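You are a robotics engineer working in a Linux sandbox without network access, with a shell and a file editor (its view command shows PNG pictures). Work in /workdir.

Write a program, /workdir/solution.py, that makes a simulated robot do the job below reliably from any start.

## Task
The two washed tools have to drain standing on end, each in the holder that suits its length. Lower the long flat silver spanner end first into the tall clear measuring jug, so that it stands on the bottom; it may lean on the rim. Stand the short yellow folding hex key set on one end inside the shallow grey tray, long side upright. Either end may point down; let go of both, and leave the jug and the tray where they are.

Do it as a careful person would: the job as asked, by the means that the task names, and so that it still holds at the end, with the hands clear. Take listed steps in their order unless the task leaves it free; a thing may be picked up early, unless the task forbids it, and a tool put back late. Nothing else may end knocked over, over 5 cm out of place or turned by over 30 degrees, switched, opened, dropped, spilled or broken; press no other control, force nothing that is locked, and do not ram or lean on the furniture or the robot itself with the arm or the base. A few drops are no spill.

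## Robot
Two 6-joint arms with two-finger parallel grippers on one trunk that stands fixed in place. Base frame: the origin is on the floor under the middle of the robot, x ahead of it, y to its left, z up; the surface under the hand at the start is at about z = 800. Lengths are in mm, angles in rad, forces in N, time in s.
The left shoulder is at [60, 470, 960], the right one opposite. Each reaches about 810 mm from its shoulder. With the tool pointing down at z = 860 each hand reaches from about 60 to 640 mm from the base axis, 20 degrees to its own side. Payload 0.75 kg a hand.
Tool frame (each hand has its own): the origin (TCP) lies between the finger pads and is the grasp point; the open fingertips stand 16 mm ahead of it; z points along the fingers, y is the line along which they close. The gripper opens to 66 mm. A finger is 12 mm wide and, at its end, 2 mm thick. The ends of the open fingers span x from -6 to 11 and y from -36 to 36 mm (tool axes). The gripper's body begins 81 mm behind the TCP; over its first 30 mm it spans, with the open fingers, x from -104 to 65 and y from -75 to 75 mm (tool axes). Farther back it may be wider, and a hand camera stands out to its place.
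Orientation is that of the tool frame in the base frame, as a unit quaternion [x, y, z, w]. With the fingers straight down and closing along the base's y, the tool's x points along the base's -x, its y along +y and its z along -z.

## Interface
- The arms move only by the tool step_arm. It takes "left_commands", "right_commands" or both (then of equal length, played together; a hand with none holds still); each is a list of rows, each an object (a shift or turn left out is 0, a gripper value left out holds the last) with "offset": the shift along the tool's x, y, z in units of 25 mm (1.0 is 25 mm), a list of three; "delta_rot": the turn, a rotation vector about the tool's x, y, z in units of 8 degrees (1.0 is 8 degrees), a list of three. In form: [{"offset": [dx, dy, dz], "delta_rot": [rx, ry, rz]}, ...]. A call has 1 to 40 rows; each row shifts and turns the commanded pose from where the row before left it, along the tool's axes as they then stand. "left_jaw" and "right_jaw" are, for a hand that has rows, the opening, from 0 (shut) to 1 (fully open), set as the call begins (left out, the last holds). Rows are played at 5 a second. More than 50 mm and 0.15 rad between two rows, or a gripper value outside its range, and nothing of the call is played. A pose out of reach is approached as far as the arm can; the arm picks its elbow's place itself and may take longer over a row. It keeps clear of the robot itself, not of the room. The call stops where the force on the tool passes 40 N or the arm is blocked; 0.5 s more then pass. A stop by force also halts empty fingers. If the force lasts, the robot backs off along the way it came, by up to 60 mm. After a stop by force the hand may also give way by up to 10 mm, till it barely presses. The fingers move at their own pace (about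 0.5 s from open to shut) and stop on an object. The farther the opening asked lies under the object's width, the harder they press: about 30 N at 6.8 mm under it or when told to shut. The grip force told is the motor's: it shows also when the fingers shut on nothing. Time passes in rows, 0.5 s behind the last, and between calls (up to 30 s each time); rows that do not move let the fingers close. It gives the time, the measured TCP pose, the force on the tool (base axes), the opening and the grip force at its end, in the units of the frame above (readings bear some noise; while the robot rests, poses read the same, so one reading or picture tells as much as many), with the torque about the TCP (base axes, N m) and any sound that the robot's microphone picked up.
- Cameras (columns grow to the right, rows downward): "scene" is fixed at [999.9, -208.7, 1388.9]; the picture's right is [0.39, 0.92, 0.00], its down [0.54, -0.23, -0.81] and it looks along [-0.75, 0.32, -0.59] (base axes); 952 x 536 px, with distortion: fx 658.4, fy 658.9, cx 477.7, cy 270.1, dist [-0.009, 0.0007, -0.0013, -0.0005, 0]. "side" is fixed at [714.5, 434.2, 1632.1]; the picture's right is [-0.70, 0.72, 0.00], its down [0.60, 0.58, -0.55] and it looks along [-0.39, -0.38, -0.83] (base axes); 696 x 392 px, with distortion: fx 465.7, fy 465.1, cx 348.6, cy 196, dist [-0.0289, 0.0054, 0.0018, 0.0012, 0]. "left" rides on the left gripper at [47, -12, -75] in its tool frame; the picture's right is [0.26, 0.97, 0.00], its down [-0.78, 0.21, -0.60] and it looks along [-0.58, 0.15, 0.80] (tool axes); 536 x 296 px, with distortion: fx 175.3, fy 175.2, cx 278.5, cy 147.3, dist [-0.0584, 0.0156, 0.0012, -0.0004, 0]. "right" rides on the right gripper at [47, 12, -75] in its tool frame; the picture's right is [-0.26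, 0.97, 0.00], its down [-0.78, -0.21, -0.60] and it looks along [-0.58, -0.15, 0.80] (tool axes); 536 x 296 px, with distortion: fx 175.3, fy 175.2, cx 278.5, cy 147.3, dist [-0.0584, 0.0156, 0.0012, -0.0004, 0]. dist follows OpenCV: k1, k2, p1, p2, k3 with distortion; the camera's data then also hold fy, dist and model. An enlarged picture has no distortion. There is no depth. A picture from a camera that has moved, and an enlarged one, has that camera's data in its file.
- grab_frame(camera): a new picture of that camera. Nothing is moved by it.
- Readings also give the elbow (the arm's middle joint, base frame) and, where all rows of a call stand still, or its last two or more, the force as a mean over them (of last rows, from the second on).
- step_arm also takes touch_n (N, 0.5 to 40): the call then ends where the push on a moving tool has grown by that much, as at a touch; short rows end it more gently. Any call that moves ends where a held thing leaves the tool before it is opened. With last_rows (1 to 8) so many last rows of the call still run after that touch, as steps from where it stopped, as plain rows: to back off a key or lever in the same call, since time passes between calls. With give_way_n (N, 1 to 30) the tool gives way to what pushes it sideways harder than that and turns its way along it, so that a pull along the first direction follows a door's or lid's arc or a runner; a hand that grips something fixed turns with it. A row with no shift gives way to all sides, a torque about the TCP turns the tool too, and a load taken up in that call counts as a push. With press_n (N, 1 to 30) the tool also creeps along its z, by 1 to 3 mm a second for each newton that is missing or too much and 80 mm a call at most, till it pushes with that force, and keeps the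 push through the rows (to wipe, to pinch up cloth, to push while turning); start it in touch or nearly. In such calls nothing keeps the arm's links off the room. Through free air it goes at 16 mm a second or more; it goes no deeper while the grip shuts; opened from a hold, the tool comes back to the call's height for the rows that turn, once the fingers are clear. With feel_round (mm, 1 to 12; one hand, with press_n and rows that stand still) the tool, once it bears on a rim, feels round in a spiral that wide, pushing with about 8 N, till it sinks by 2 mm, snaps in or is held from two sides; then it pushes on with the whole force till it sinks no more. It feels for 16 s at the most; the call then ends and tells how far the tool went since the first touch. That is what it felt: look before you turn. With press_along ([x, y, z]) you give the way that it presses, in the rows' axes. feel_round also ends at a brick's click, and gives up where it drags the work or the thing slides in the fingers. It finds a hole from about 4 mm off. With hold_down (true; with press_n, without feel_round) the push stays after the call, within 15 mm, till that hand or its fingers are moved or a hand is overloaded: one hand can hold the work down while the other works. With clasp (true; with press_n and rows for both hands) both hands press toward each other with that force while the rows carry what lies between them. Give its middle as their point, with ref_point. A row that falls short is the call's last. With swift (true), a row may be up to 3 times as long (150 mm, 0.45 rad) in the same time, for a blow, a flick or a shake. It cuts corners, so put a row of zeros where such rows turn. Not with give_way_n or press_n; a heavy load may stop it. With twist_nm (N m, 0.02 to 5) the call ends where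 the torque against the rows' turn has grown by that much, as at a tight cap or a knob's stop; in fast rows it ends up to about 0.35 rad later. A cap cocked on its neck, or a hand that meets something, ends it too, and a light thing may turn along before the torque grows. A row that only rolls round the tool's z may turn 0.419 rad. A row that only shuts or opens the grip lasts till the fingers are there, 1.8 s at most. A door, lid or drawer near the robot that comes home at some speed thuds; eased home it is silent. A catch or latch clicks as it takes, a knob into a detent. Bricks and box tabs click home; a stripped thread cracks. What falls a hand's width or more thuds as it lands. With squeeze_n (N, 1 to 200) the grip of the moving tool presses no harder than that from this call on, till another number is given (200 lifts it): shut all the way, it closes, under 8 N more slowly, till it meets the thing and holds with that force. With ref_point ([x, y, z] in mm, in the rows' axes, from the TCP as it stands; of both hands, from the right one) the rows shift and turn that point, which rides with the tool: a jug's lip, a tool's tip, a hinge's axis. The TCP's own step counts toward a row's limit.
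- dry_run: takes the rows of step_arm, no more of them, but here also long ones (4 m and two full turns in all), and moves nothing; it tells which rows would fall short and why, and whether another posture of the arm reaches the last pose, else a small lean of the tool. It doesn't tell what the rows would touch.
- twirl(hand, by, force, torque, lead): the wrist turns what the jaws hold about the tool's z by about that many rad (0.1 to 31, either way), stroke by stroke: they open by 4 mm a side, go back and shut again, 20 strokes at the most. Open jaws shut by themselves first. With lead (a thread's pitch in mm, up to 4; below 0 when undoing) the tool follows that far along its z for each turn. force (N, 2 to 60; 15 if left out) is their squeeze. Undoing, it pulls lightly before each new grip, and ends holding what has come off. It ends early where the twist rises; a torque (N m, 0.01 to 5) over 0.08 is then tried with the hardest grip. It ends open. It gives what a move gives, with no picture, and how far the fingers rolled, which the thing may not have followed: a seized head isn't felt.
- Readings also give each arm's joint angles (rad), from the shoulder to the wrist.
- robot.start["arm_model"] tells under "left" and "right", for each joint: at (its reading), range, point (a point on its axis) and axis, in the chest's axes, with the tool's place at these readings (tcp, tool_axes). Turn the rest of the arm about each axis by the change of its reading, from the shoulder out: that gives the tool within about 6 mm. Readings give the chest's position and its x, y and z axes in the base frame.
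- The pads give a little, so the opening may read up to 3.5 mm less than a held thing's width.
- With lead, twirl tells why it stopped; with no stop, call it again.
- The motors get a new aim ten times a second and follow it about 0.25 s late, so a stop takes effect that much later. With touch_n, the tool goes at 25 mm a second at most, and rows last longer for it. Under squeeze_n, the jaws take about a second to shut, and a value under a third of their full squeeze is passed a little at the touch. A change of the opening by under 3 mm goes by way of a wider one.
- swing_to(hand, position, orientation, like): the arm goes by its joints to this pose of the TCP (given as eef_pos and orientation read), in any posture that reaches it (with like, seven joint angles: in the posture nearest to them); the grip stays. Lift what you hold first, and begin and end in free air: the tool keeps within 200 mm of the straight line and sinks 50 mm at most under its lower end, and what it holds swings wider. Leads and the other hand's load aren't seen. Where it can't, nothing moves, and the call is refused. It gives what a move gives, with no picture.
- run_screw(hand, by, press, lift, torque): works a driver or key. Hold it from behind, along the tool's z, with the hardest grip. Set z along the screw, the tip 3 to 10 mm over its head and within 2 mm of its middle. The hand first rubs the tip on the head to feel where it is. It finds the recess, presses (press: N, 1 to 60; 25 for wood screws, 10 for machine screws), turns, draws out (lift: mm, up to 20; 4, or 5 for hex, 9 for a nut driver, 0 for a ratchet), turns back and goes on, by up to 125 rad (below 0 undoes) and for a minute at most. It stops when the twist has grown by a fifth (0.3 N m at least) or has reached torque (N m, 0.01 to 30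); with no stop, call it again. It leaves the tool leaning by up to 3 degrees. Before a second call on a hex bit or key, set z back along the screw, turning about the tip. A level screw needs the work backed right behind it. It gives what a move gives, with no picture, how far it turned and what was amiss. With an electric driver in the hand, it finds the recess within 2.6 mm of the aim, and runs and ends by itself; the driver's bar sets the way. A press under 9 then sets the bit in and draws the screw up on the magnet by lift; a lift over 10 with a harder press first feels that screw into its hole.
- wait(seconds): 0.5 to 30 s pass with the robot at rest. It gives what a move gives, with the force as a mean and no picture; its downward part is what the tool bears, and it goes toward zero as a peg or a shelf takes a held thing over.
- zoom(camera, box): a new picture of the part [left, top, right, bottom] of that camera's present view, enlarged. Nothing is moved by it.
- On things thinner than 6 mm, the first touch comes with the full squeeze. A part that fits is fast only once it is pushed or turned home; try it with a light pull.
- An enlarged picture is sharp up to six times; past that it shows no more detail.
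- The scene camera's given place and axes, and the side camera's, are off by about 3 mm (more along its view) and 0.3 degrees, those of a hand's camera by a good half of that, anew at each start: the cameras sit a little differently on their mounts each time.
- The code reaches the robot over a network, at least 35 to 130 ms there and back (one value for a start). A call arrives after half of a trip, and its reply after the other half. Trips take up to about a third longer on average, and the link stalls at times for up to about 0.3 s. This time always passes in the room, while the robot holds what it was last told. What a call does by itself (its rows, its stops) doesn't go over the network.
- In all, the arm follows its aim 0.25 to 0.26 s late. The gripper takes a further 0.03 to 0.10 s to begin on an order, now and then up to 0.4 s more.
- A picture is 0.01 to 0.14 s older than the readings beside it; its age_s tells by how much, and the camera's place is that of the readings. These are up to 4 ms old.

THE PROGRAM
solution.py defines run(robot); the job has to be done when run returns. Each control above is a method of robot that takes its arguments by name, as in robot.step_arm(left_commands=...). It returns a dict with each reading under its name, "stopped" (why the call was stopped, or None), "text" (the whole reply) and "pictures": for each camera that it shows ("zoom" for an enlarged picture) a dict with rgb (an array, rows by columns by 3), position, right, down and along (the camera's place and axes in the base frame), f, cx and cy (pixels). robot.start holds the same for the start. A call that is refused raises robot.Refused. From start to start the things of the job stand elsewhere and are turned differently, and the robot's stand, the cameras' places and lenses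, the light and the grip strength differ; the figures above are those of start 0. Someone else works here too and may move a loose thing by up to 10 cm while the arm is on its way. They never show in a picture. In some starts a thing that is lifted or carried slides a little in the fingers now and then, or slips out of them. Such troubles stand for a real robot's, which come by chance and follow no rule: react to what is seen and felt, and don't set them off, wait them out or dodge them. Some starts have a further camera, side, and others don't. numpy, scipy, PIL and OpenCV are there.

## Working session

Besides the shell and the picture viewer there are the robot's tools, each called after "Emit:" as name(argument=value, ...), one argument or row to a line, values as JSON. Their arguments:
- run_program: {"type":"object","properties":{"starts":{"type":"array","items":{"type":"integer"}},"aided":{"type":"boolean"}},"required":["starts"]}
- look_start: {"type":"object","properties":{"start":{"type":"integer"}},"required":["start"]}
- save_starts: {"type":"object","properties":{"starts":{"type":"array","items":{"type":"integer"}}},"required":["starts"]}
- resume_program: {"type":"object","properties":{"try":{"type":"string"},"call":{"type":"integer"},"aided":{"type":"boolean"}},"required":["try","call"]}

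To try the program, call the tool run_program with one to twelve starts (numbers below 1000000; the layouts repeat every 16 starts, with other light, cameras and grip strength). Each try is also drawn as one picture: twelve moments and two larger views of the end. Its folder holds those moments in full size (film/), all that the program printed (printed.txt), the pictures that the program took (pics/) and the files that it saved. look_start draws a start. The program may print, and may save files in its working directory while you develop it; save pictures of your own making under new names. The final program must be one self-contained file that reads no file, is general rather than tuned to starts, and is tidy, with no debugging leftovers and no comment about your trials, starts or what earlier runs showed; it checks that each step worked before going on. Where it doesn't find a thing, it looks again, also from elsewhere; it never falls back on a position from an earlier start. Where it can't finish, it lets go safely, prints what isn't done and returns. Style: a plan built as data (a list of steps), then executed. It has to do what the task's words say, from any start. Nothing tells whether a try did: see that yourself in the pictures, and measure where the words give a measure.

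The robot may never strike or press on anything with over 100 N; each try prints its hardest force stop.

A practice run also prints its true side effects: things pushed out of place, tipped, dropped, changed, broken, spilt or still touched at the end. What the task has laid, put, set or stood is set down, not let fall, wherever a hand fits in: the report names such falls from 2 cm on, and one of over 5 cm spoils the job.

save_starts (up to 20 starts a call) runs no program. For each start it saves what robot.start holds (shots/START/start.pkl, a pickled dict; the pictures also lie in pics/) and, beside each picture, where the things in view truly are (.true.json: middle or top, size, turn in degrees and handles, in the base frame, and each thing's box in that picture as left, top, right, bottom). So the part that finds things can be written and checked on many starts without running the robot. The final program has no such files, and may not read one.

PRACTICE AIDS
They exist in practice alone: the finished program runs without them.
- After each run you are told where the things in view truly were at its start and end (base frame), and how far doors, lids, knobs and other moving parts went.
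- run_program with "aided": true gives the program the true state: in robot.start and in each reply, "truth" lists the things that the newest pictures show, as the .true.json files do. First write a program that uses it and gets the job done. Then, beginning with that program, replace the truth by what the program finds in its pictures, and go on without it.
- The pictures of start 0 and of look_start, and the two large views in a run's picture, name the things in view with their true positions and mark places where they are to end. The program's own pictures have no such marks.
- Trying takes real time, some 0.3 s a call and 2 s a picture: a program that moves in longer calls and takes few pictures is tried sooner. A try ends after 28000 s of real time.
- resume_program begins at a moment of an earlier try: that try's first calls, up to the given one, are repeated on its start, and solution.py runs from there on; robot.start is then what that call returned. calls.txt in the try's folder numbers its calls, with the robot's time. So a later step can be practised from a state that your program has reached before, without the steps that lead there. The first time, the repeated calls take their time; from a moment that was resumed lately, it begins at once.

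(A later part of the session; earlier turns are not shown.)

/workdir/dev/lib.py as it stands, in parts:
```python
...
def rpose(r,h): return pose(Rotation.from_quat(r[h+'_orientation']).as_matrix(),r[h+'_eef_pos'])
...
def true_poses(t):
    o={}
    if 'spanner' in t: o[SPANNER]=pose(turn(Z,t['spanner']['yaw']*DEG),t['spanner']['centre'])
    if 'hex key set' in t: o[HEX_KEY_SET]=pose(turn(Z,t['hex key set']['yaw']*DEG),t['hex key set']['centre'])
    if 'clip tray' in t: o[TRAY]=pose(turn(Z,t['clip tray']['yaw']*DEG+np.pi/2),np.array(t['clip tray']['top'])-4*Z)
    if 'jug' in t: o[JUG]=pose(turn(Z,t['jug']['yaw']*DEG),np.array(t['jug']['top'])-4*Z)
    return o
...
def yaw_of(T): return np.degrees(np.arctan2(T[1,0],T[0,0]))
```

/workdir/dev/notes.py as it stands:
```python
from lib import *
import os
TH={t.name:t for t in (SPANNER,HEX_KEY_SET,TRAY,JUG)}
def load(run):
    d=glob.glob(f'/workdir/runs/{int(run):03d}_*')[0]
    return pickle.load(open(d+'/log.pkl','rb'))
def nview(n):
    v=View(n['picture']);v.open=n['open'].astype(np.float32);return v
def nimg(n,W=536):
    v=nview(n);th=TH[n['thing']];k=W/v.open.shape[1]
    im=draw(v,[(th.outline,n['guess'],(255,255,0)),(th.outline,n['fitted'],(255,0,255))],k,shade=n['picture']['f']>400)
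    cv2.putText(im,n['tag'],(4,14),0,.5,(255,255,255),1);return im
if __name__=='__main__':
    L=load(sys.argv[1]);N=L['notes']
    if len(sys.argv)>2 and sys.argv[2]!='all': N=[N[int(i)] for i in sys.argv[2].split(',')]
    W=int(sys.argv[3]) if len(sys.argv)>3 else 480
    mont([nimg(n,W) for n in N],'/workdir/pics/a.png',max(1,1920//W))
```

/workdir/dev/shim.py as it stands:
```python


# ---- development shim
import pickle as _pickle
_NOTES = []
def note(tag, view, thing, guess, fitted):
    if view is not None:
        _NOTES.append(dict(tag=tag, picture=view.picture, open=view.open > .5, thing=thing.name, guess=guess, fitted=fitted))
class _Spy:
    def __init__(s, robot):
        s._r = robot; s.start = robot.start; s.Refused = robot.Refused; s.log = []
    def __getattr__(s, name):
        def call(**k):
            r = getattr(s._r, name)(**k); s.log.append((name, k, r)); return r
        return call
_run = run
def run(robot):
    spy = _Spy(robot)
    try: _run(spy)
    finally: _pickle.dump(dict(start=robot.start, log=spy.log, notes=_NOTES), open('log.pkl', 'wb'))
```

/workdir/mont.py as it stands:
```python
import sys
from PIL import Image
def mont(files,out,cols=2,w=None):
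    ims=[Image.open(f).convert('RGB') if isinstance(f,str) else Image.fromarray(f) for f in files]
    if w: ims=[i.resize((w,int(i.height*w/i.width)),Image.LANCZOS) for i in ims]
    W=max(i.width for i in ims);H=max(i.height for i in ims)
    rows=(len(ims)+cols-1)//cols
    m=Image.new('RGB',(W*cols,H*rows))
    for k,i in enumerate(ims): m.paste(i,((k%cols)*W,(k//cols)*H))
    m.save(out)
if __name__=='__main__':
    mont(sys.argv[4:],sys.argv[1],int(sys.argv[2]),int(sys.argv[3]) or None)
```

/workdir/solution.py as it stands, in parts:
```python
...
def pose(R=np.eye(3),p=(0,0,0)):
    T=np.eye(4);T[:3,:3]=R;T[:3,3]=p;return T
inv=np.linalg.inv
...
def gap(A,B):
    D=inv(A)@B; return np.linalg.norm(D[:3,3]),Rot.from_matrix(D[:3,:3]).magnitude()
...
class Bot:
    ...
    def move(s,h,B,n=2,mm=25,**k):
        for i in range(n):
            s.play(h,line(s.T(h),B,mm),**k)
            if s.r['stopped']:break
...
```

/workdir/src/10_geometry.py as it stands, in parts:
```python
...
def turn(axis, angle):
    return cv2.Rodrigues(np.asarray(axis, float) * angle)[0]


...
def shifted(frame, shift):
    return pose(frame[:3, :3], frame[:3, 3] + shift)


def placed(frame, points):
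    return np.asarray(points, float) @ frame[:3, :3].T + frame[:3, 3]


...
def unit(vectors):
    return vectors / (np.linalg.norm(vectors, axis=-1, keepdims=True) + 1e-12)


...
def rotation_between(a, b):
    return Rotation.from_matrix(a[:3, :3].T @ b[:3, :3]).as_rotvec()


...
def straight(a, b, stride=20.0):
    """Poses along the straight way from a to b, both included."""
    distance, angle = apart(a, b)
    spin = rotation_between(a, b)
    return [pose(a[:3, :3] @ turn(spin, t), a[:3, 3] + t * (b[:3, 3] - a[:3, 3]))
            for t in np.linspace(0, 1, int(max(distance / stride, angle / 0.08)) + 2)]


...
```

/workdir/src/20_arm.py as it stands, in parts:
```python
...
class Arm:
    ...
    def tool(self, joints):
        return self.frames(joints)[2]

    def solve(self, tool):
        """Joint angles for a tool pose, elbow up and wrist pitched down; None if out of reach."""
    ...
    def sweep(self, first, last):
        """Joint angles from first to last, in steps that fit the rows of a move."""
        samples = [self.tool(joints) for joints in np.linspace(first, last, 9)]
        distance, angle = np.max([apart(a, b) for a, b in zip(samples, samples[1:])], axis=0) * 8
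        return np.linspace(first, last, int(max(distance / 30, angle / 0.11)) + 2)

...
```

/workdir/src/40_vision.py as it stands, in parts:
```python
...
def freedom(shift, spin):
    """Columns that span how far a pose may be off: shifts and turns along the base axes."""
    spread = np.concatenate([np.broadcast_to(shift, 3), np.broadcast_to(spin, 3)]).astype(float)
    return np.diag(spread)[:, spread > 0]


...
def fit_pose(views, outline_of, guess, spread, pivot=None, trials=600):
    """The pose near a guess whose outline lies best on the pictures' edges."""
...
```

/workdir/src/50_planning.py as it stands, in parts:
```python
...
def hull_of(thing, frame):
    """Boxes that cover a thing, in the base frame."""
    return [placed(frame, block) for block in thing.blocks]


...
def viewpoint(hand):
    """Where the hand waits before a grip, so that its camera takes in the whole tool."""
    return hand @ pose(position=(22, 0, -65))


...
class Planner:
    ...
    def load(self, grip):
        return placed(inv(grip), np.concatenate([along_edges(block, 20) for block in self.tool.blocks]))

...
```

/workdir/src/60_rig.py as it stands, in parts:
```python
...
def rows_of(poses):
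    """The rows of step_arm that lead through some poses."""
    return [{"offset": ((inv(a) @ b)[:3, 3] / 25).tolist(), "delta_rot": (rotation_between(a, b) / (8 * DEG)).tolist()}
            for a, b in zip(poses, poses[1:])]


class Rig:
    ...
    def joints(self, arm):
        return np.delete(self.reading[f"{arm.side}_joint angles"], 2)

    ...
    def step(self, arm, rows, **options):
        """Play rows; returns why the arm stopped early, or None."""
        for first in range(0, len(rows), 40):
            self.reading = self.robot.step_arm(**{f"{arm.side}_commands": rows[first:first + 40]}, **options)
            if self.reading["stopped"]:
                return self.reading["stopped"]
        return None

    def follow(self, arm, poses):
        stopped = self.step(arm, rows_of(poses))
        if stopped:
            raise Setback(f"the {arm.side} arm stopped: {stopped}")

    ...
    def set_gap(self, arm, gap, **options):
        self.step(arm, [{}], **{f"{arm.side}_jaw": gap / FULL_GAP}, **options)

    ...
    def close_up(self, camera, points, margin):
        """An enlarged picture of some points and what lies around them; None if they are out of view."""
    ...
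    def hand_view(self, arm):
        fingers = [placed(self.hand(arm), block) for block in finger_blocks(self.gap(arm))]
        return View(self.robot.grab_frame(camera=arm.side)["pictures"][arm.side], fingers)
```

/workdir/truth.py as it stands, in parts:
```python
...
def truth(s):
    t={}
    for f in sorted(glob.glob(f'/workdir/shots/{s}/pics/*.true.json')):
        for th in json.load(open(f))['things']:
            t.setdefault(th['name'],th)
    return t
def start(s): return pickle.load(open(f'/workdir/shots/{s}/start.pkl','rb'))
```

```bash
cd /workdir; cat solution.py | tail -50; cat runs/005_start0/calls.txt | cut -c1-200; cat runs/007_start0/printed.txt; cat shots/0/pics/*scene*.true.json | head -80
```

```text
    D=inv(A)@B; return np.linalg.norm(D[:3,3]),Rot.from_matrix(D[:3,:3]).magnitude()
def line(A,B,mm=25,rad=.1):
    d,a=gap(A,B);n=int(max(d/mm,a/rad))+1
    w=Rot.from_matrix(A[:3,:3].T@B[:3,:3]).as_rotvec()
    return [pose(A[:3,:3]@Rot.from_rotvec(w*t).as_matrix(),A[:3,3]*(1-t)+B[:3,3]*t) for t in np.linspace(0,1,n+1)]
class Bot:
    def __init__(s,robot): s.robot=robot;s.r=robot.start;s.log=[]
    def play(s,h,poses,**k):
        R=rows(poses)
        for i in range(0,len(R),40):
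            s.r=s.robot.step_arm(**{h+'_commands':R[i:i+40]},**k)
            if s.r['stopped']: print('STOP',s.r['stopped']);break
        return s.r
    def T(s,h): return rpose(s.r,h)
    def move(s,h,B,n=2,mm=25,**k):
        for i in range(n):
            s.play(h,line(s.T(h),B,mm),**k)
            if s.r['stopped']:break
    def jmove(s,h,q1,**k):
        q0=rq(s.r,h)
        n=2
        while True:
            P=[fk(q0+(q1-q0)*t,h) for t in np.linspace(0,1,n+1)]
            g=np.array([gap(a,b) for a,b in zip(P,P[1:])]).max(0)
            if g[0]<35 and g[1]<.12:break
            n+=1
        return s.play(h,P,**k)
    def pic(s,tag,cam,box=None):
        r=s.robot.grab_frame(camera=cam) if box is None else s.robot.zoom(camera=cam,box=box)
        p=list(r['pictures'].values())[0]
        s.log.append(dict(tag=tag,cam=cam,pic=p,read={k:v for k,v in s.r.items() if k not in('pictures','truth','text','arm_model')},truth=r.get('truth')));return p
    def zoom_at(s,tag,cam,P,rad):
        c=s.robot.start['pictures'][cam];d=np.array(P)-c['position'];z=d@c['along']
        u=np.array([c['cx']+c['f']*(d@c['right'])/z,c['cy']+c['f']*(d@c['down'])/z]);w=c['f']*rad/z
        H,W=c['rgb'].shape[:2]
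        try: return s.pic(tag,cam,[int(max(0,u[0]-w)),int(max(0,u[1]-w)),int(min(W,u[0]+w)),int(min(H,u[1]+w))])
        except s.robot.Refused as e: print(e)
    def save(s): pickle.dump(s.log,open('log.pkl','wb'))
def run(robot):
    b=Bot(robot);h='right'
    
    def up(d):
        T=b.T(h);U=T.copy();U[2,3]+=d;b.play(h,line(T,U,10))
        print(d,b.r['right_eef_pos'],b.r['right_force'],b.r['right_moment'],b.r['right_finger_gap'])
    pass
    b.pic('side','side',[200,100,320,210])
    b.r=robot.step_arm(right_commands=[{}],right_jaw=0); print(b.r['right_finger_gap'],b.r['right_finger_force'])
    for d in (0,15,15,20,30,30,40):
        up(d); b.pic('s','scene',[240,230,420,470]); b.pic('h','right')
    b.save()
1 4.5 s step_arm
2 8.2 s step_arm
3 8.3 s grab_frame
4 8.4 s grab_frame
5 9.9 s zoom
6 11.3 s zoom
7 13.0 s zoom
8 14.6 s zoom
9 21.3 s step_arm
10 21.4 s grab_frame
11 22.6 s step_arm
12 23.5 s step_arm
13 23.6 s grab_frame
14 24.6 s step_arm
15 25.6 s step_arm
16 26.3 s step_arm
17 27.1 s step_arm
18 27.9 s step_arm
19 27.9 s grab_frame
20 28.8 s step_arm
21 29.5 s step_arm
22 30.3 s step_arm
23 31.1 s step_arm
24 31.8 s step_arm
25 32.9 s step_arm
26 33.0 s grab_frame
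27 33.0 s zoom
28 35.5 s step_arm
23.0 30.0
0 [371.8, -186.9, 817.7] [-1.5, -4.5, 4.7] [0.34, -0.13, 0.21] 23.0
15 [367.1, -191.6, 817.4] [2.4, 2.3, -9.2] [0.31, -0.15, 0.19] 23.0
15 [365.1, -194.3, 827.4] [-0.9, -0.6, -11.6] [0.23, -0.11, 0.19] 23.0
20 [364.6, -194.4, 847.4] [-0.4, -0.6, -12.2] [0.22, -0.17, 0.18] 23.0
30 [365.0, -194.1, 877.5] [0.7, -0.9, -11.5] [0.22, -0.17, 0.13] 22.7
STOP stopped in row 3 (right hand): the held thing left the tool; the commanded pose is now the measured one
30 [365.9, -193.6, 909.8] [0.2, -0.8, 2.8] [-0.23, 0.22, -0.21] 0.0
40 [364.0, -195.8, 934.8] [1.2, 0.4, -10.0] [0.2, -0.18, 0.09] 0.0
{"time_s": 0.0, "things": [{"name": "spanner", "centre": [419.0, -162.0, 805.0], "size": [225.0, 41.0, 12.0], "yaw": -169.0, "tilt": 1, "foot_top_z": [798.0, 812.0], "handles": [[418.0, -162.0, 805.0]], "box": [277, 336, 373, 460]}, {"name": "jug", "top": [458.0, 32.0, 804.0], "size": [72.0, 72.0], "yaw": 162.0}, {"name": "hex key set", "centre": [470.0, 345.0, 814.0], "size": [105.0, 36.0, 28.0], "yaw": 66.0, "tilt": 0, "foot_top_z": [800.0, 828.0], "box": [653, 289, 738, 321]}, {"name": "clip tray", "top": [400.0, 196.0, 804.0], "size": [99.0, 144.0], "yaw": -87.0}, {"name": "measuring jug", "centre": [444.0, 36.0, 872.0], "size": [173.0, 120.0, 145.0], "yaw": 162.0, "tilt": 0, "foot_top_z": [800.0, 945.0], "handles": [[368.0, 61.0, 880.0]], "box": [431, 241, 537, 400]}, {"name": "hose clips tray", "centre": [400.0, 196.0, 822.0], "size": [105.0, 150.0, 45.0], "yaw": -87.0, "tilt": 0, "foot_top_z": [800.0, 845.0], "box": [516, 248, 642, 353]}, {"name": "test front clamp lever", "centre": [595.0, 100.0, 851.0], "handles": [[580.0, 100.0, 874.0]], "moves": "turns", "axis": [0.0, -1.0, 0.0], "pivot": [621.0, 100.0, 812.0], "now": 42.0, "shut_open":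 [0.0, 42.0], "box": [576, 360, 608, 449]}, {"name": "test front clamp arm", "centre": [637.0, 100.0, 845.0], "moves": "turns", "axis": [0.0, -1.0, 0.0], "pivot": [634.0, 100.0, 824.0], "now": 80.0, "shut_open": [0.0, 80.0], "box": [597, 414, 626, 448]}, {"name": "loose bypass pump outlet elbow", "centre": [553.0, 371.0, 851.0], "moves": "turns", "axis": [1.0, 0.0, 0.0], "pivot": [546.0, 377.0, 851.0], "now": 0.0, "shut_open": [0.0, -90.0], "box": [736, 304, 773, 326]}, {"name": "pressure switch pump", "centre": [614.0, -291.0, 847.0], "size": [217.0, 106.0, 95.0], "yaw": -90.0, "tilt": 0, "foot_top_z": [800.0, 895.0], "box": [103, 468, 348, 541]}, {"name": "loose switch pump outlet elbow", "centre": [553.0, -364.0, 851.0], "moves": "turns", "axis": [1.0, 0.0, 0.0], "pivot": [546.0, -358.0, 851.0], "now": 0.0, "shut_open": [0.0, -90.0], "box": [103, 503, 148, 536]}, {"name": "black pump lead", "centre": [692.0, -197.0, 806.0], "corners": [[727.0, -309.0, 806.0], [666.0, -144.0, 802.0], [612.0, -174.0, 828.0], [727.0, -309.0, 806.0]], "top_z": 828.0, "box": [345, 514, 391, 541]}, {"name": "red pump lead", "centre": [689.0, -203.0, 806.0], "corners": [[719.0, -309.0, 806.0], [669.0, -153.0, 802.0], [617.0, -175.0, 828.0], [719.0, -309.0, 806.0]], "top_z": 828.0, "box": [345, 518, 383, 541]}, {"name": "long brass hose barb", "centre": [546.0, -393.0, 851.0], "size": [21.0, 18.0, 37.0], "yaw": 90.0, "tilt": 90, "foot_top_z": [840.0, 861.0], "box": [71, 512, 106, 538]}]}
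```

View /workdir/start0/pics/000_scene.png

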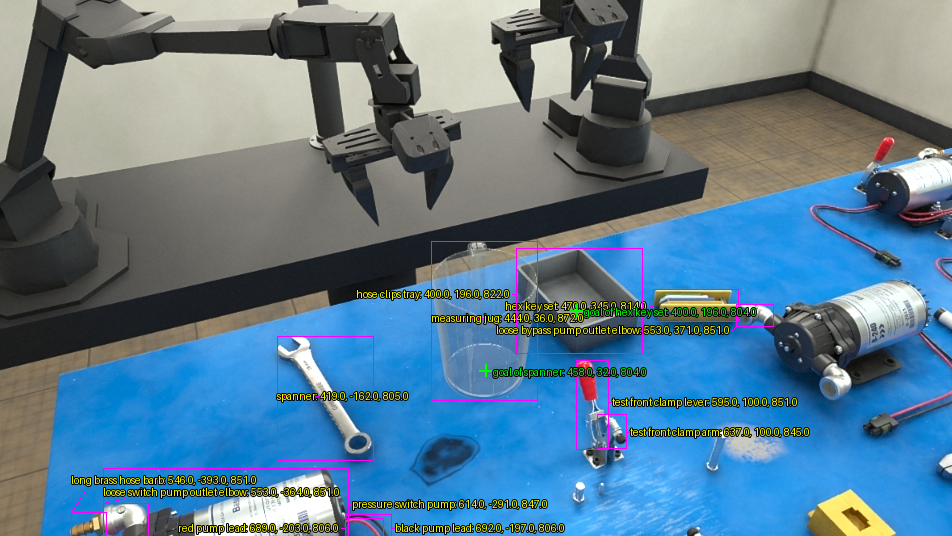

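```bash
cd /workdir/dev; cat > t7.py <<'E'
from lib import *
for s in range(16):
    t=truth(s);P=true_poses(t);st=start(s)
    print(s,' '.join(f"{th.name[:3]}({P[th][0,3]:.0f},{P[th][1,3]:.0f},{yaw_of(P[th]):.0f})" for th in (SPANNER,JUG,HEX_KEY_SET,TRAY)),'cam',np.round(st['pictures']['scene']['position']),'side',np.round(st['pictures']['side']['position']))
E
python3 t7.py; cat ../truth.py; cat t6.py
```

```text
0 spa(419,-162,-169) jug(458,32,162) hex(470,345,66) tra(400,196,3) cam [1000. -209. 1389.] side [ 714.  434. 1632.]
1 spa(416,-227,-2) jug(396,-20,-177) hex(356,390,-62) tra(315,220,-98) cam [ 962.  348. 1487.] side [ 803. -429. 1487.]
2 spa(362,-323,-140) jug(362,-59,-19) hex(303,308,84) tra(307,165,-12) cam [ 895.  322. 1527.] side [1038. -655. 1740.]
3 spa(349,-171,3) jug(396,-32,-178) hex(494,260,0) tra(492,136,-3) cam [ 853.  125. 1565.] side [1164. -553. 2129.]
4 spa(374,-237,-21) jug(547,-64,152) hex(358,322,51) tra(475,143,175) cam [ 928. -403. 1401.] side [ 540.  742. 1916.]
5 spa(338,-180,107) jug(490,160,61) hex(398,349,-95) tra(331,197,-91) cam [ 614.  442. 1652.] side [ 975. -122. 1459.]
6 spa(494,-114,2) jug(415,43,156) hex(288,297,78) tra(553,249,-56) cam [ 904. -196. 1513.] side [1536.    0. 2003.]
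7 spa(326,-226,35) jug(478,-19,156) hex(433,368,165) tra(525,170,161) cam [ 999.   72. 1538.] side [ 621. -546. 1538.]
8 spa(403,-245,125) jug(456,-7,-11) hex(377,261,-164) tra(380,150,0) cam [ 668.  402. 1606.] side [1097.   48. 1870.]
9 spa(376,-183,60) jug(316,9,2) hex(287,370,73) tra(494,228,177) cam [ 946. -242. 1957.] side [ 266. -641. 1957.]
10 spa(392,-195,-10) jug(561,-51,77) hex(464,355,6) tra(589,161,-144) cam [ 407. -534. 1579.] side [1020.   65. 1579.]
11 spa(513,-274,74) jug(451,-27,4) hex(543,246,44) tra(374,147,-22) cam [ 946.  -45. 1623.] side [ 583.  497. 1623.]
12 spa(440,-234,-5) jug(419,-55,-16) hex(418,375,113) tra(485,139,56) cam [ 903.  158. 1655.] side [ 859.  736. 1878.]
13 spa(354,-133,-110) jug(510,-13,4) hex(480,209,-168) tra(334,123,-91) cam [ 758. -379. 1464.] side [1178.   63. 1689.]
14 spa(318,-200,-126) jug(519,-45,13) hex(492,299,179) tra(381,144,-174) cam [1000.  113. 1432.] side [1109. -576. 1626.]
15 spa(300,-171,90) jug(484,7,169) hex(280,283,-107) tra(441,159,177) cam [-134.  292. 1602.] side [ 872.  440. 1866.]
import json,glob,pickle
def truth(s):
    t={}
    for f in sorted(glob.glob(f'/workdir/shots/{s}/pics/*.true.json')):
        for th in json.load(open(f))['things']:
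            t.setdefault(th['name'],th)
    return t
def start(s): return pickle.load(open(f'/workdir/shots/{s}/start.pkl','rb'))
from lib import *
cams=sys.argv[1].split(',')
ims=[]
for s in range(16):
    d=start(s);tp=true_poses(truth(s))
    arms=[Arm(h,d) for h in('left','right')]
    blocks=[b for a in arms for b in a.blocks(rq(d,a.side),rpose(d,a.side),66)]
    views=[View(d['pictures'][c],blocks) for c in cams]
    area=bench_area(views)
    for th in tp: tp[th]=fit_pose(views[:1],th.outline,tp[th],freedom((6,6,0),(0,0,1*DEG))).pose
    t0=time.time()
    cl=clutter_heights(views,area,tp)
    line=f'{s:2d} {time.time()-t0:.1f}'
    im=None
    for tool,holder in((SPANNER,JUG),(HEX_KEY_SET,TRAY)):
        t0=time.time()
        P=Planner(tool,holder,dict(tp),cl,View(d['pictures']['scene']))
        if im is None: im=cv2.applyColorMap(np.clip((P.heights-790)*1.6,0,255).astype(np.uint8),cv2.COLORMAP_TURBO)[...,::-1].copy()
        try: w=P.choose(arms)
        except Setback as e: line+=f' | {e}';continue
        h=tp[tool]@w.grip;g=tp[holder]@w.target@w.grip
        for T,col in((h,(255,255,255)),(g,(255,0,255))):
            for b in HAND_BLOCKS+finger_blocks(50):
                c=((placed(T,b)[:,:2]-GRID[0,0,:2])/CELL).round().astype(np.int32)[:,::-1]
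                cv2.polylines(im,[cv2.convexHull(np.ascontiguousarray(c))],True,col,1)
        rc,path=P.route(w.arm,h,hovering(g,holder),tool.width,P.load(w.grip))
        line+=f' | {w.arm.side[0]} up{w.up[0]:+.0f} sl{np.degrees(np.arccos(-h[2,2])):.0f} c{w.cost:5.1f} pk{P.pose_cost(w.arm,h,tool.opening):4.1f} pl{P.pose_cost(w.arm,g,66):4.1f} hv{P.pose_cost(w.arm,hovering(g,holder),66):4.1f} si{P.sight_cost(w.arm,g,g@inv(w.grip)):4.1f} rt{rc:4.1f} n{len(path)} {time.time()-t0:.0f}s'
        tp[tool]=tp[holder]@w.target
    print(line);ims.append(im)
mont(ims,'/workdir/pics/a.png',4)
```

```bash
cd /workdir; mkdir -p exp; cat > exp/common.py <<'E'

def true_poses(r):
    t={th['name']:th for th in (r['truth']['things'] if isinstance(r['truth'],dict) else r['truth'])}
    o={}
    if 'spanner' in t: o[SPANNER]=pose(turn(Z,t['spanner']['yaw']*DEG),t['spanner']['centre'])
    if 'hex key set' in t: o[HEX_KEY_SET]=pose(turn(Z,t['hex key set']['yaw']*DEG),t['hex key set']['centre'])
    if 'clip tray' in t: o[TRAY]=pose(turn(Z,t['clip tray']['yaw']*DEG+np.pi/2),np.array(t['clip tray']['top'])-4*Z)
    if 'jug' in t: o[JUG]=pose(turn(Z,t['jug']['yaw']*DEG),np.array(t['jug']['top'])-4*Z)
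    return o,t
def show(tag, a, b):
    d = inv(a) @ b
    print("  ", tag, (b[:3, 3] - a[:3, 3]).round(1), "local", d[:3, 3].round(1), np.degrees(rotation_between(a, b)).round(1))
def grip_at(tool, frame, offset, slant, end):
    along = unit(end * frame[:3, 0] * (1, 1, 0))
    x, z = along * np.cos(slant) - Z * np.sin(slant), -along * np.sin(slant) - Z * np.cos(slant)
    axes = np.column_stack([x, np.cross(z, x), z])
    hand = pose(axes, placed(frame, offset * X) - axes @ FINGERTIP)
    hand[2, 3] = frame[2, 3] - tool.grip_depth + 16 * np.cos(slant) + 11 * abs(np.sin(slant))
    return inv(frame) @ hand
def jmove(rig, arm, goal):
    rig.follow(arm, [arm.tool(j) for j in arm.sweep(rig.joints(arm), arm.solve(goal))])
def tell(rig, name, tag=''):
    r = rig.robot.grab_frame(camera='scene')
    o,t = true_poses(r)
    s=t.get(name,{})
    print('   ',tag, s.get('centre'), 'yaw', s.get('yaw'), 'tilt', s.get('tilt'), s.get('foot_top_z'))
    return o
def approach(rig, arm, tool, frame, grip):
    jmove(rig, arm, viewpoint(frame @ grip))
    for stage in range(3):
        view = rig.hand_view(arm)
        fit = fit_pose([view], tool.outline, frame, freedom(12, 3.5 * DEG) * (1 if stage == 0 else 0.3), rig.hand(arm)[:3, 3], trials=2000)
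        if stage != 1: note("hand", view, tool, frame, fit.pose)
        if stage != 1: show(f"hand look {np.round(fit[1:], 2)}", frame, fit.pose)
        frame = fit.pose
        if stage == 0:
            rig.move(arm, frame @ grip @ pose(position=(8, 0, -25)), 2.0)
        elif stage == 1:
            rig.set_gap(arm, tool.opening)
            rig.move(arm, shifted(frame @ grip, 8 * Z), 1.5)
    return frame
E
cat > exp/e1.py <<'E'

def run(robot):
    rig = Rig(robot); arm = rig.arms[0]; tool=SPANNER
    frame = true_poses(robot.start)[0][tool]
    for offset, slant, end in ((-56, 20, -1), (-56, 0, -1), (-35, 20, -1), (25, 20, 1), (0, 20, 1)):
      try:
        print('== offset', offset, 'slant', slant)
        grip = grip_at(tool, frame, offset, slant*DEG, end)
        seen = approach(rig, arm, tool, frame, grip)
        goal = seen @ grip
        h = rig.hand(arm)
        st = rig.step(arm, rows_of(straight(h, shifted(goal, -8*Z), 2.0)), touch_n=4)
        print('    touch', bool(st), (rig.hand(arm) - goal)[:3, 3].round(1), rig.reading['right_force'])
        rig.set_gap(arm, 0)
        print("    gap", rig.gap(arm), rig.reading['stopped'], (rig.hand(arm) - goal)[:3, 3].round(1), rig.reading[f"{arm.side}_force"])
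        low = rig.hand(arm)
        for d in (40, 40):
            rig.follow(arm, straight(rig.hand(arm), shifted(rig.hand(arm), d*Z), 10))
            tell(rig, 'spanner', f"z {rig.hand(arm)[2,3]-low[2,3]:.0f} gap {rig.gap(arm)}")
        note('lift', rig.close_up('scene', np.concatenate(hull_of(tool, frame)), 70), tool, frame, frame)
        rig.move(arm, shifted(low, 2*Z))
      except Setback as e: print(e)
      rig.set_gap(arm, 66)
      rig.move(arm, shifted(rig.hand(arm), 70*Z))
      frame = tell(rig, 'spanner', 'after')[tool]
E
cat > mk.sh <<'E'
#!/bin/bash
cd /workdir; cat src/[1-6]*.py exp/common.py exp/$1.py dev/shim.py > solution.py; python3 -m py_compile solution.py
E
chmod +x mk.sh; ./mk.sh e1; python3 -c "
import pickle;d=pickle.load(open('runs/002_start0/log.pkl','rb'));t=d[0]['truth'];print(type(t), list(t)[:1])"
```

```text
Traceback (most recent call last):
  File "<string>", line 2, in <module>
    import pickle;d=pickle.load(open('runs/002_start0/log.pkl','rb'));t=d[0]['truth'];print(type(t), list(t)[:1])
                                                                        ~~~~^^^^^^^^^
TypeError: tuple indices must be integers or slices, not str
```

Emit:
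run_program(
  starts=[5],
  aided=true,
)

```text
start 5: the program ran to its end; ended at 107 s after 107 calls; force stops 0; side effects: none; picture: runs/008_start5/film.png
truly, at the start (base frame, mm): spanner middle [338.0, -180.0, 805.0], turned 107.0 degrees; jug top [490.0, 160.0, 804.0], turned 61.0 degrees; hex key set middle [398.0, 349.0, 814.0], turned -95.0 degrees; clip tray top [331.0, 197.0, 804.0], turned 179.0 degrees; hose clips tray middle [331.0, 197.0, 822.0], turned 179.0 degrees; measuring jug middle [497.0, 173.0, 872.0], turned 61.0 degrees; loose bypass pump outlet elbow middle [553.0, 371.0, 851.0], turned to 0.0 degrees (shut 0.0, open -90.0); test front clamp lever middle [595.0, 100.0, 851.0], turned to 42.0 degrees (shut 0.0, open 42.0); test front clamp arm middle [637.0, 100.0, 845.0], turned to 80.0 degrees (shut 0.0, open 80.0); bypass pump middle [615.0, 455.0, 847.0], turned -90.0 degrees; loose bypass pump inlet elbow middle [677.0, 371.0, 851.0], turned to 0.0 degrees (shut 0.0, open -90.0)
truly, at the end (base frame, mm): spanner middle [342.0, -110.0, 805.0], turned 107.0 degrees; jug top [490.0, 160.0, 804.0], turned 61.0 degrees; hex key set middle [398.0, 349.0, 814.0], turned -95.0 degrees; clip tray top [331.0, 197.0, 804.0], turned 179.0 degrees; hose clips tray middle [331.0, 197.0, 822.0], turned 179.0 degrees; measuring jug middle [497.0, 173.0, 872.0], turned 61.0 degrees; pressure switch pump middle [614.0, -291.0, 847.0], turned -90.0 degrees; test front clamp lever middle [595.0, 100.0, 851.0], turned to 42.0 degrees (shut 0.0, open 42.0); loose switch pump outlet elbow middle [553.0, -364.0, 851.0], turned to 0.0 degrees (shut 0.0, open -90.0); long brass hose barb middle [546.0, -393.0, 851.0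], turned 90.0 degrees; loose bypass pump outlet elbow middle [553.0, 371.0, 851.0], turned to 0.0 degrees (shut 0.0, open -90.0); test front clamp arm middle [637.0, 100.0, 845.0], turned to 80.0 degrees (shut 0.0, open 80.0); red pump lead middle [689.0, -203.0, 806.0]; black pump lead middle [692.0, -197.0, 806.0]; loose switch pump inlet elbow middle [677.0, -364.0, 851.0], turned to 0.0 degrees (shut 0.0, open -90.0); bypass pump middle [615.0, 455.0, 847.0], turned -90.0 degrees
truly, parts that move: loose bypass pump outlet elbow turns from 0 (shut) to -90 (open) degrees: 0 at the start, 0 to 0 on the way, 0 at the end; test front clamp lever turns from 0 (shut) to 42 (open) degrees: 42 at the start, 42 to 42 on the way, 42 at the end; test front clamp arm turns from 0 (shut) to 80 (open) degrees: 80 at the start, 80 to 80 on the way, 80 at the end; loose bypass pump inlet elbow turns from 0 (shut) to -90 (open) degrees: 0 at the start, 0 to 0 on the way, 0 at the end; loose switch pump outlet elbow turns from 0 (shut) to -90 (open) degrees: 0 at the start, 0 to 0 on the way, 0 at the end; loose switch pump inlet elbow turns from 0 (shut) to -90 (open) degrees: 0 at the start, 0 to 0 on the way, 0 at the end
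nt 20
   hand look [0.81 1.  ] [ 6.3 -2.7  0.9] local [-4.5 -5.2  0.9] [-1.   1.5 -2.9]
   hand look [0.28 1.  ] [-0.1  0.1 -1.3] local [ 0.2  0.1 -1.3] [ 0.   0.1 -0.1]
    touch True [ 2.7  2.6 -2.4] [-0.9, 1.5, 0.6]
    gap 0.0 None [ 3.5  1.6 -2.1] [4.9, 1.4, 1.5]
    z 29 gap 0.0 [331.0, -123.0, 805.0] yaw 107.0 tilt 1 [798.0, 812.0]
    z 68 gap 0.0 [331.0, -123.0, 805.0] yaw 107.0 tilt 1 [798.0, 812.0]
    after [331.0, -123.0, 805.0] yaw 107.0 tilt 1 [798.0, 812.0]
== offset -56 slant 0
   hand look [0.97 1.  ] [5.  6.1 3.9] local [ 4.4 -6.6  3.9] [-1.   0.3 -1. ]
   hand look [0.86 1.  ] [-1.2  0.2  0.2] local [0.5 1.1 0.2] [-0.1 -0.5  0. ]
    touch True [-0.4 -1.8  2.7] [-1.9, -1.6, -1.4]
    gap 17.0 None [-1.4 -1.5  2.7] [1.2, 1.5, 0.3]
    z 28 gap 17.0 [326.0, -127.0, 829.0] yaw 108.0 tilt 6 [812.0, 846.0]
    z 68 gap 17.0 [326.0, -129.0, 866.0] yaw 108.0 tilt 9 [843.0, 888.0]
    after [338.0, -117.0, 805.0] yaw 108.0 tilt 1 [798.0, 812.0]
== offset -35 slant 20
   hand look [0.93 1.  ] [5.5 1.1 1.4] local [-0.7 -5.6  1.4] [-1.   1.5 -2.6]
   hand look [0.8 0.8] [-1.  -1.7  0.9] local [-1.4  1.4  0.9] [-0.   0.2 -0.1]
    touch True [0.9 0.2 0.4] [-1.8, -1.3, -2.2]
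    gap 17.3 None [-0.3 -0.5  0.5] [-2.6, -0.9, 0.1]
    z 30 gap 18.0 [335.0, -123.0, 805.0] yaw 108.0 tilt 1 [798.0, 812.0]
the right arm stopped: stopped in row 2 (right hand): the held thing left the tool; the commanded pose is now the measured one
    after [335.0, -123.0, 805.0] yaw 108.0 tilt 1 [798.0, 812.0]
== offset 25 slant 20
   hand look [0.93 0.93] [-4.2 14.7  4.8] local [15.2 -0.6  4.8] [ 0.5 -2.5 -1.7]
   hand look [0.89 0.85] [ 0.6 -2.8 -0.6] local [-2.9  0.2 -0.5] [0.  0.2 0.1]
    touch True [ 1.7  4.2 10.3] [1.2, 0.0, -0.7]
    gap 0.0 None [2.6 5.6 9. ] [6.2, 10.3, 0.5]
    z 28 gap 0.0 [335.0, -123.0, 805.0] yaw 108.0 tilt 1 [798.0, 812.0]
    z 67 gap 0.0 [335.0, -123.0, 805.0] yaw 108.0 tilt 1 [798.0, 812.0]
    after [335.0, -123.0, 805.0] yaw 108.0 tilt 1 [798.0, 812.0]
== offset 0 slant 20
   hand look [0.98 0.82] [-2.2 11.5  1.4] local [11.6 -1.4  1.4] [ 0.4 -1.6 -1.9]
   hand look [0.93 0.77] [-0.5 -0.6 -0.5] local [-0.4  0.7 -0.5] [-0.2  0.6  0.2]
    touch True [3.1 2.8 4.1] [3.5, 2.0, 1.4]
    gap 18.2 None [4.  2.8 3.8] [7.7, 11.8, 0.2]
    z 25 gap 18.2 [334.0, -126.0, 828.0] yaw 107.0 tilt 11 [799.0, 856.0]
    z 64 gap 18.2 [333.0, -125.0, 863.0] yaw 106.0 tilt 27 [806.0, 920.0]
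    after [342.0, -110.0, 805.0] yaw 107.0 tilt 1 [798.0, 812.0]
```

```bash
cd /workdir; cat > exp/e1.py <<'E'

def run(robot):
    rig = Rig(robot); arm = rig.arms[0]; tool=SPANNER
    frame = true_poses(robot.start)[0][tool]
    for offset, slant, end in ((-56, 0, -1), (-56, 12, -1), (-56, 25, -1), (-35, 35, -1), (0, 35, -1)):
      try:
        print('== offset', offset, 'slant', slant)
        grip = grip_at(tool, frame, offset, slant*DEG, end)
        seen = approach(rig, arm, tool, frame, grip)
        goal = seen @ grip
        h = rig.hand(arm)
        rig.step(arm, [{}]*8, press_n=2, press_along=(-h[2,:3]).tolist())
        print('    press', (rig.hand(arm) - goal)[:3, 3].round(1), rig.reading['right_force'], rig.reading['time'])
        rig.set_gap(arm, 0)
        print("    gap", rig.gap(arm), rig.reading['stopped'], (rig.hand(arm) - goal)[:3, 3].round(1), rig.reading[f"{arm.side}_force"])
        low = rig.hand(arm)
        note('closed', rig.close_up('scene', low[None,:3,3], 40), tool, frame, frame)
        for d in (40, 40, 0):
            rig.follow(arm, straight(rig.hand(arm), shifted(rig.hand(arm), d*Z), 10) if d else [rig.hand(arm)]*26)
            tell(rig, 'spanner', f"z {rig.hand(arm)[2,3]-low[2,3]:.0f} gap {rig.gap(arm)}")
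        note('lift', rig.close_up('scene', rig.hand(arm)[None,:3,3], 40), tool, frame, frame)
        rig.move(arm, shifted(low, 2*Z))
      except Setback as e: print(e)
      rig.set_gap(arm, 66)
      rig.move(arm, shifted(rig.hand(arm), 70*Z))
      frame = tell(rig, 'spanner', 'after')[tool]
E
sed -i 's/if stage != 1: note/if 0: note/; s/if stage != 1: show/if stage == 2: show/' exp/common.py
./mk.sh e1
```

```text
(no output)
```

Emit:
run_program(
  starts=[2],
  aided=true,
)

```text
start 2: the program ran to its end; ended at 126 s after 118 calls; force stops 0; side effects: none; picture: runs/009_start2/film.png
truly, at the start (base frame, mm): spanner middle [362.0, -323.0, 805.0], turned -140.0 degrees; jug top [362.0, -59.0, 804.0], turned -19.0 degrees; hex key set middle [303.0, 308.0, 814.0], turned 84.0 degrees; clip tray top [307.0, 165.0, 804.0], turned -102.0 degrees; measuring jug middle [376.0, -64.0, 872.0], turned -19.0 degrees; hose clips tray middle [307.0, 165.0, 822.0], turned -102.0 degrees; loose bypass pump outlet elbow middle [503.0, 271.0, 851.0], turned to 0.0 degrees (shut 0.0, open -90.0); test front clamp lever middle [545.0, 0.0, 851.0], turned to 42.0 degrees (shut 0.0, open 42.0); test front clamp arm middle [587.0, 0.0, 845.0], turned to 80.0 degrees (shut 0.0, open 80.0); bypass pump middle [565.0, 355.0, 847.0], turned -90.0 degrees; loose bypass pump inlet elbow middle [627.0, 271.0, 851.0], turned to 0.0 degrees (shut 0.0, open -90.0)
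truly, at the end (base frame, mm): spanner middle [369.0, -319.0, 805.0], turned -138.0 degrees; jug top [362.0, -59.0, 804.0], turned -19.0 degrees; hex key set middle [303.0, 308.0, 814.0], turned 84.0 degrees; clip tray top [307.0, 165.0, 804.0], turned -102.0 degrees; loose switch pump outlet elbow middle [503.0, -464.0, 851.0], turned to 0.0 degrees (shut 0.0, open -90.0); pressure switch pump middle [564.0, -391.0, 847.0], turned -90.0 degrees; long brass hose barb middle [496.0, -493.0, 851.0], turned 90.0 degrees; hose clips tray middle [307.0, 165.0, 822.0], turned -102.0 degrees; measuring jug middle [376.0, -64.0, 872.0], turned -19.0 degrees; red pump lead middle [639.0, -303.0, 806.0]; black pump lead middle [642.0, -297.0, 806.0]; loose bypass pump outlet elbow middle [503.0, 271.0, 851.0], turned to 0.0 degrees (shut 0.0, open -90.0); loose switch pump inlet elbow middle [627.0, -464.0, 851.0], turned to 0.0 degrees (shut 0.0, open -90.0); long brass hose barb middle [634.0, -493.0, 851.0], turned 90.0 degrees; test front clamp lever middle [545.0, 0.0, 851.0], turned to 42.0 degrees (shut 0.0, open 42.0); loose switch pump connector middle [673.0, -427.0, 807.0], turned -86.0 degrees
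truly, parts that move: loose bypass pump outlet elbow turns from 0 (shut) to -90 (open) degrees: 0 at the start, 0 to 0 on the way, 0 at the end; test front clamp lever turns from 0 (shut) to 42 (open) degrees: 42 at the start, 42 to 42 on the way, 42 at the end; test front clamp arm turns from 0 (shut) to 80 (open) degrees: 80 at the start, 80 to 80 on the way, 80 at the end; loose bypass pump inlet elbow turns from 0 (shut) to -90 (open) degrees: 0 at the start, 0 to 0 on the way, 0 at the end; loose switch pump outlet elbow turns from 0 (shut) to -90 (open) degrees: 0 at the start, 0 to 0 on the way, 0 at the end; loose switch pump inlet elbow turns from 0 (shut) to -90 (open) degrees: 0 at the start, 0 to 0 on the way, 0 at the end
== offset -56 slant 0
   hand look [0.97 1.  ] [ 0.3 -0.5 -0.4] local [ 0.1  0.6 -0.4] [-0.2 -0.1 -0.1]
    press [-0.9  0.8  0.6] [2.2, 2.0, 5.8] 11.8
    gap 17.2 None [-0.9  0.3 -0.2] [-6.2, -2.5, 6.2]
    z 21 gap 17.2 [353.0, -327.0, 827.0] yaw -139.0 tilt 1 [820.0, 834.0]
    z 61 gap 17.2 [354.0, -327.0, 867.0] yaw -139.0 tilt 1 [861.0, 874.0]
    z 64 gap 17.2 [356.0, -326.0, 869.0] yaw -139.0 tilt 0 [863.0, 876.0]
    after [369.0, -319.0, 805.0] yaw -138.0 tilt 1 [798.0, 812.0]
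== offset -56 slant 12
   hand look [0.91 1.  ] [-0.4 -1.1 -1.8] local [ 1.1  0.7 -1.7] [-0.1 -0.2 -0.4]
    press [1.6 1.4 6.5] [7.5, 4.4, -0.7] 39.1
    gap 0.0 None [1.5 1.4 6.5] [6.4, 3.3, -1.6]
    z 30 gap 0.0 [369.0, -319.0, 805.0] yaw -138.0 tilt 1 [798.0, 812.0]
    z 71 gap 0.0 [369.0, -319.0, 805.0] yaw -138.0 tilt 1 [798.0, 812.0]
    z 73 gap 0.0 [369.0, -319.0, 805.0] yaw -138.0 tilt 1 [798.0, 812.0]
    after [369.0, -319.0, 805.0] yaw -138.0 tilt 1 [798.0, 812.0]
== offset -56 slant 25
   hand look [0.94 1.  ] [-0.9 -1.6 -1.2] local [ 1.7  0.6 -1.1] [-0.1 -0.6 -0.1]
    press [2.3 2.5 8.3] [8.0, 5.1, -1.8] 62.1
    gap 0.0 None [2.2 2.4 7.2] [1.9, 1.5, -3.9]
    z 32 gap 0.0 [369.0, -319.0, 805.0] yaw -138.0 tilt 1 [798.0, 812.0]
    z 72 gap 0.0 [369.0, -319.0, 805.0] yaw -138.0 tilt 1 [798.0, 812.0]
    z 75 gap 0.0 [369.0, -319.0, 805.0] yaw -138.0 tilt 1 [798.0, 812.0]
    after [369.0, -319.0, 805.0] yaw -138.0 tilt 1 [798.0, 812.0]
== offset -35 slant 35
   hand look [0.89 0.82] [1.3 0.8 0. ] local [-1.5  0.2  0. ] [-0.   0.3 -0.2]
    press [ 0.3 -0.8  8.5] [1.2, 1.2, 0.4] 85.6
    gap 0.0 None [ 0.3 -0.8  8.4] [5.2, 2.3, -0.7]
    z 27 gap 0.0 [369.0, -319.0, 805.0] yaw -138.0 tilt 1 [798.0, 812.0]
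    z 68 gap 0.0 [369.0, -319.0, 805.0] yaw -138.0 tilt 1 [798.0, 812.0]
    z 70 gap 0.0 [369.0, -319.0, 805.0] yaw -138.0 tilt 1 [798.0, 812.0]
    after [369.0, -319.0, 805.0] yaw -138.0 tilt 1 [798.0, 812.0]
== offset 0 slant 35
   hand look [0.89 0.68] [ 0.4 -0.  -1.1] local [-0.3  0.4 -1.1] [-0.  -0.5 -0.1]
    press [0.7 0.3 7.9] [8.0, 5.6, 1.1] 111.0
    gap 0.0 None [0.7 0.3 7.9] [0.3, 0.2, -1.5]
    z 30 gap 0.0 [369.0, -319.0, 805.0] yaw -138.0 tilt 1 [798.0, 812.0]
    z 69 gap 0.0 [369.0, -319.0, 805.0] yaw -138.0 tilt 1 [798.0, 812.0]
    z 71 gap 0.0 [369.0, -319.0, 805.0] yaw -138.0 tilt 1 [798.0, 812.0]
    after [369.0, -319.0, 805.0] yaw -138.0 tilt 1 [798.0, 812.0]
```

```bash
cd /workdir/dev; cat > lg.py <<'E'
from notes import *
L=load(sys.argv[1]);a,b=int(sys.argv[2]),int(sys.argv[3]);side=sys.argv[4] if len(sys.argv)>4 else 'right'
for i,(n,k,r) in enumerate(L['log'],1):
    if a<=i<=b:
        rows=k.get(side+'_commands')
        if n!='step_arm' or rows is None: print(i,n);continue
        T=rpose(L['log'][i-2][2],side) if side+'_eef_pos' in L['log'][i-2][2] else rpose(r,side)
        d=T[:3,:3]@np.sum([np.array(x.get('offset',[0,0,0]))*25 for x in rows],0)
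        print(i,f"t{r['time']:.1f}",len(rows),'cmd',d.round(1),{a:b for a,b in k.items() if 'commands' not in a and a!='press_along'},'pos',r[side+'_eef_pos'],'F',r[side+'_force'],'gap',r[side+'_finger_gap'],r['stopped'] or '')
E
python3 lg.py 9 1 14; python3 lg.py 9 24 38; python3 -c "
from notes import *
L=load(9)
for n,k,r in L['log']:
    if 'press_n' in k: print(r['text'][:900]);print()
" | head -30
```

```text
1 t5.3 23 cmd [-115.8 -183.9 -191.3] {} pos [421.5, -270.5, 886.2] F [2.6, 1.6, 5.4] gap 65.9 
2 grab_frame
3 t6.7 3 cmd [-13.2 -11.  -42. ] {} pos [409.2, -282.2, 844.5] F [1.5, 1.9, 6.0] gap 65.9 
4 grab_frame
5 t7.9 1 cmd [0. 0. 0.] {'right_jaw': 0.696969696969697} pos [408.7, -282.6, 842.8] F [-3.2, -2.5, 2.6] gap 46.0 
6 t8.7 1 cmd [ -4.9  -4.8 -15.9] {} pos [403.9, -286.4, 828.8] F [3.4, 1.9, 4.9] gap 46.0 
7 t9.5 1 cmd [-0.1 -1.  -1.9] {} pos [403.1, -286.8, 826.3] F [2.7, 1.6, 6.1] gap 46.0 
8 grab_frame
9 t11.8 8 cmd [0. 0. 0.] {'press_n': 2} pos [403.3, -287.3, 819.1] F [2.2, 2.0, 5.8] gap 46.0 
10 t12.8 1 cmd [0. 0. 0.] {'right_jaw': 0.0} pos [403.3, -287.8, 818.3] F [-6.2, -2.5, 6.2] gap 17.2 
11 zoom
12 t14.6 5 cmd [ 1.6  0.8 40. ] {} pos [396.0, -291.7, 839.4] F [-0.9, 0.4, -12.4] gap 17.2 
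13 grab_frame
14 t16.3 5 cmd [-0.  -0.1 40. ] {} pos [396.3, -291.3, 879.3] F [-0.2, 0.8, -10.6] gap 17.2 
24 grab_frame
25 t29.9 3 cmd [-20.6 -13.7 -41.2] {} pos [423.2, -267.4, 852.0] F [1.8, 3.2, 4.7] gap 65.9 
26 t30.7 1 cmd [-2.4 -2.6 -3.5] {} pos [420.0, -270.7, 846.3] F [5.4, 3.1, 4.1] gap 65.9 
27 t31.5 1 cmd [0.8 0.7 2.2] {} pos [419.8, -271.1, 846.0] F [6.0, 4.7, 3.2] gap 65.9 
28 t32.3 1 cmd [1.  1.1 2.5] {} pos [419.7, -271.1, 845.9] F [4.8, 2.0, -0.1] gap 65.9 
29 grab_frame
30 t33.5 1 cmd [0. 0. 0.] {'right_jaw': 0.696969696969697} pos [419.6, -271.0, 845.9] F [4.7, 1.7, 1.2] gap 46.0 
31 t34.3 1 cmd [ -7.5  -7.8 -14.4] {} pos [411.6, -276.5, 831.2] F [9.6, 6.0, -1.8] gap 46.0 
32 t35.1 1 cmd [ 0.5 -2.3  0.3] {} pos [411.9, -279.2, 829.0] F [10.6, 6.3, -1.6] gap 46.0 
33 t35.9 1 cmd [0.2 0.4 2.5] {} pos [411.4, -279.7, 828.6] F [7.0, 4.3, -5.1] gap 46.0 
34 t36.7 1 cmd [0.7 0.9 2.9] {} pos [411.0, -279.8, 828.2] F [7.1, 4.5, -6.7] gap 46.0 
35 grab_frame
36 t39.1 8 cmd [0. 0. 0.] {'press_n': 2} pos [413.6, -278.8, 828.0] F [7.5, 4.4, -0.7] gap 46.0 
37 t40.0 1 cmd [0. 0. 0.] {'right_jaw': 0.0} pos [413.5, -278.8, 828.0] F [6.4, 3.3, -1.6] gap 0.0 
38 zoom
time: 11.8
left_eef_pos: [326.9, 138.7, 1049.7]
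left_orientation: [0.0, 1.0, 0.003, -0.003]
left_force: [-2.0, 1.9, -1.4]
left_mean force: [-2.18, 2.28, -1.69]
left_moment: [-0.08, -0.18, 0.04]
left_finger_gap: 65.9
left_finger_force: 0.1
left_joint angles: [0.892, 0.236, 0.0, 1.297, 0.002, 1.62, 0.892]
left_elbow: [139.9, 370.1, 1237.9]
right_eef_pos: [403.3, -287.3, 819.1]
right_orientation: [0.94, 0.341, 0.003, -0.011]
right_force: [2.2, 2.0, 5.8]
right_mean force: [1.75, 1.81, 5.97]
right_moment: [-0.21, 0.35, -0.04]
right_finger_gap: 46.0
right_finger_force: 0.0
right_joint angles: [0.478, 0.367, 0.0, 1.934, 0.026, 0.831, 2.908]
right_elbow: [204.8, -395.2, 1218.9]
right joints allow a turn about the tool's z of: [0.175, -5.934]
chest position: [-0.0, -0.0, 960.2]
chest axes: [[1.0, 0.0, 0.0], [0.0, 1.0, 0.0], [0.0, 0.0, 1.0]]

time: 39.1
left_eef_pos: [327.0, 138.8, 1049.6]
left_orientation: [-0.001, 1.0, 0.004, -0.004]
left_force: [-0.8, 0.8, -0.6]
left_mean force: [-0.49, 0.52, -0.21]
left_moment: [-0.03, -0.07, 0.04]
left_finger_gap: 65.9
```

```bash
cd /workdir; python3 - <<'E'
s=open('exp/common.py').read()
s=s[:s.index('def approach')]+'''
def approach(rig, arm, tool, frame, grip):
    jmove(rig, arm, viewpoint(frame @ grip))
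    for stage in range(2):
        view = rig.hand_view(arm)
        fit = fit_pose([view], tool.outline, frame, freedom(12, 3.5 * DEG) * (1 if stage == 0 else 0.3), rig.hand(arm)[:3, 3], trials=2000)
        if stage == 1: show(f"hand look {np.round(fit[1:], 2)}", frame, fit.pose)
        frame = fit.pose
        if stage == 0:
            rig.move(arm, shifted(frame @ grip, 22 * Z))
            rig.set_gap(arm, tool.opening)
    rig.move(arm, shifted(frame @ grip, 2 * Z), stride=7)
    return frame
'''
open('exp/common.py','w').write(s)
s=open('exp/e1.py').read()
s=s.replace("((-56, 0, -1), (-56, 12, -1), (-56, 25, -1), (-35, 35, -1), (0, 35, -1))","((-56, 12, -1), (-56, 25, -1), (-56, 35, -1), (56, 0, -1), (-66, 0, -1))")
s=s.replace("[{}]*8, press_n=2","[{}]*10, press_n=4").replace("print('    press'","print('    before', (h - goal)[:3, 3].round(1), np.degrees(rotation_between(goal,h)).round(1), 'press'")
open('exp/e1.py','w').write(s)
E
./mk.sh e1
```

```text
(no output)
```

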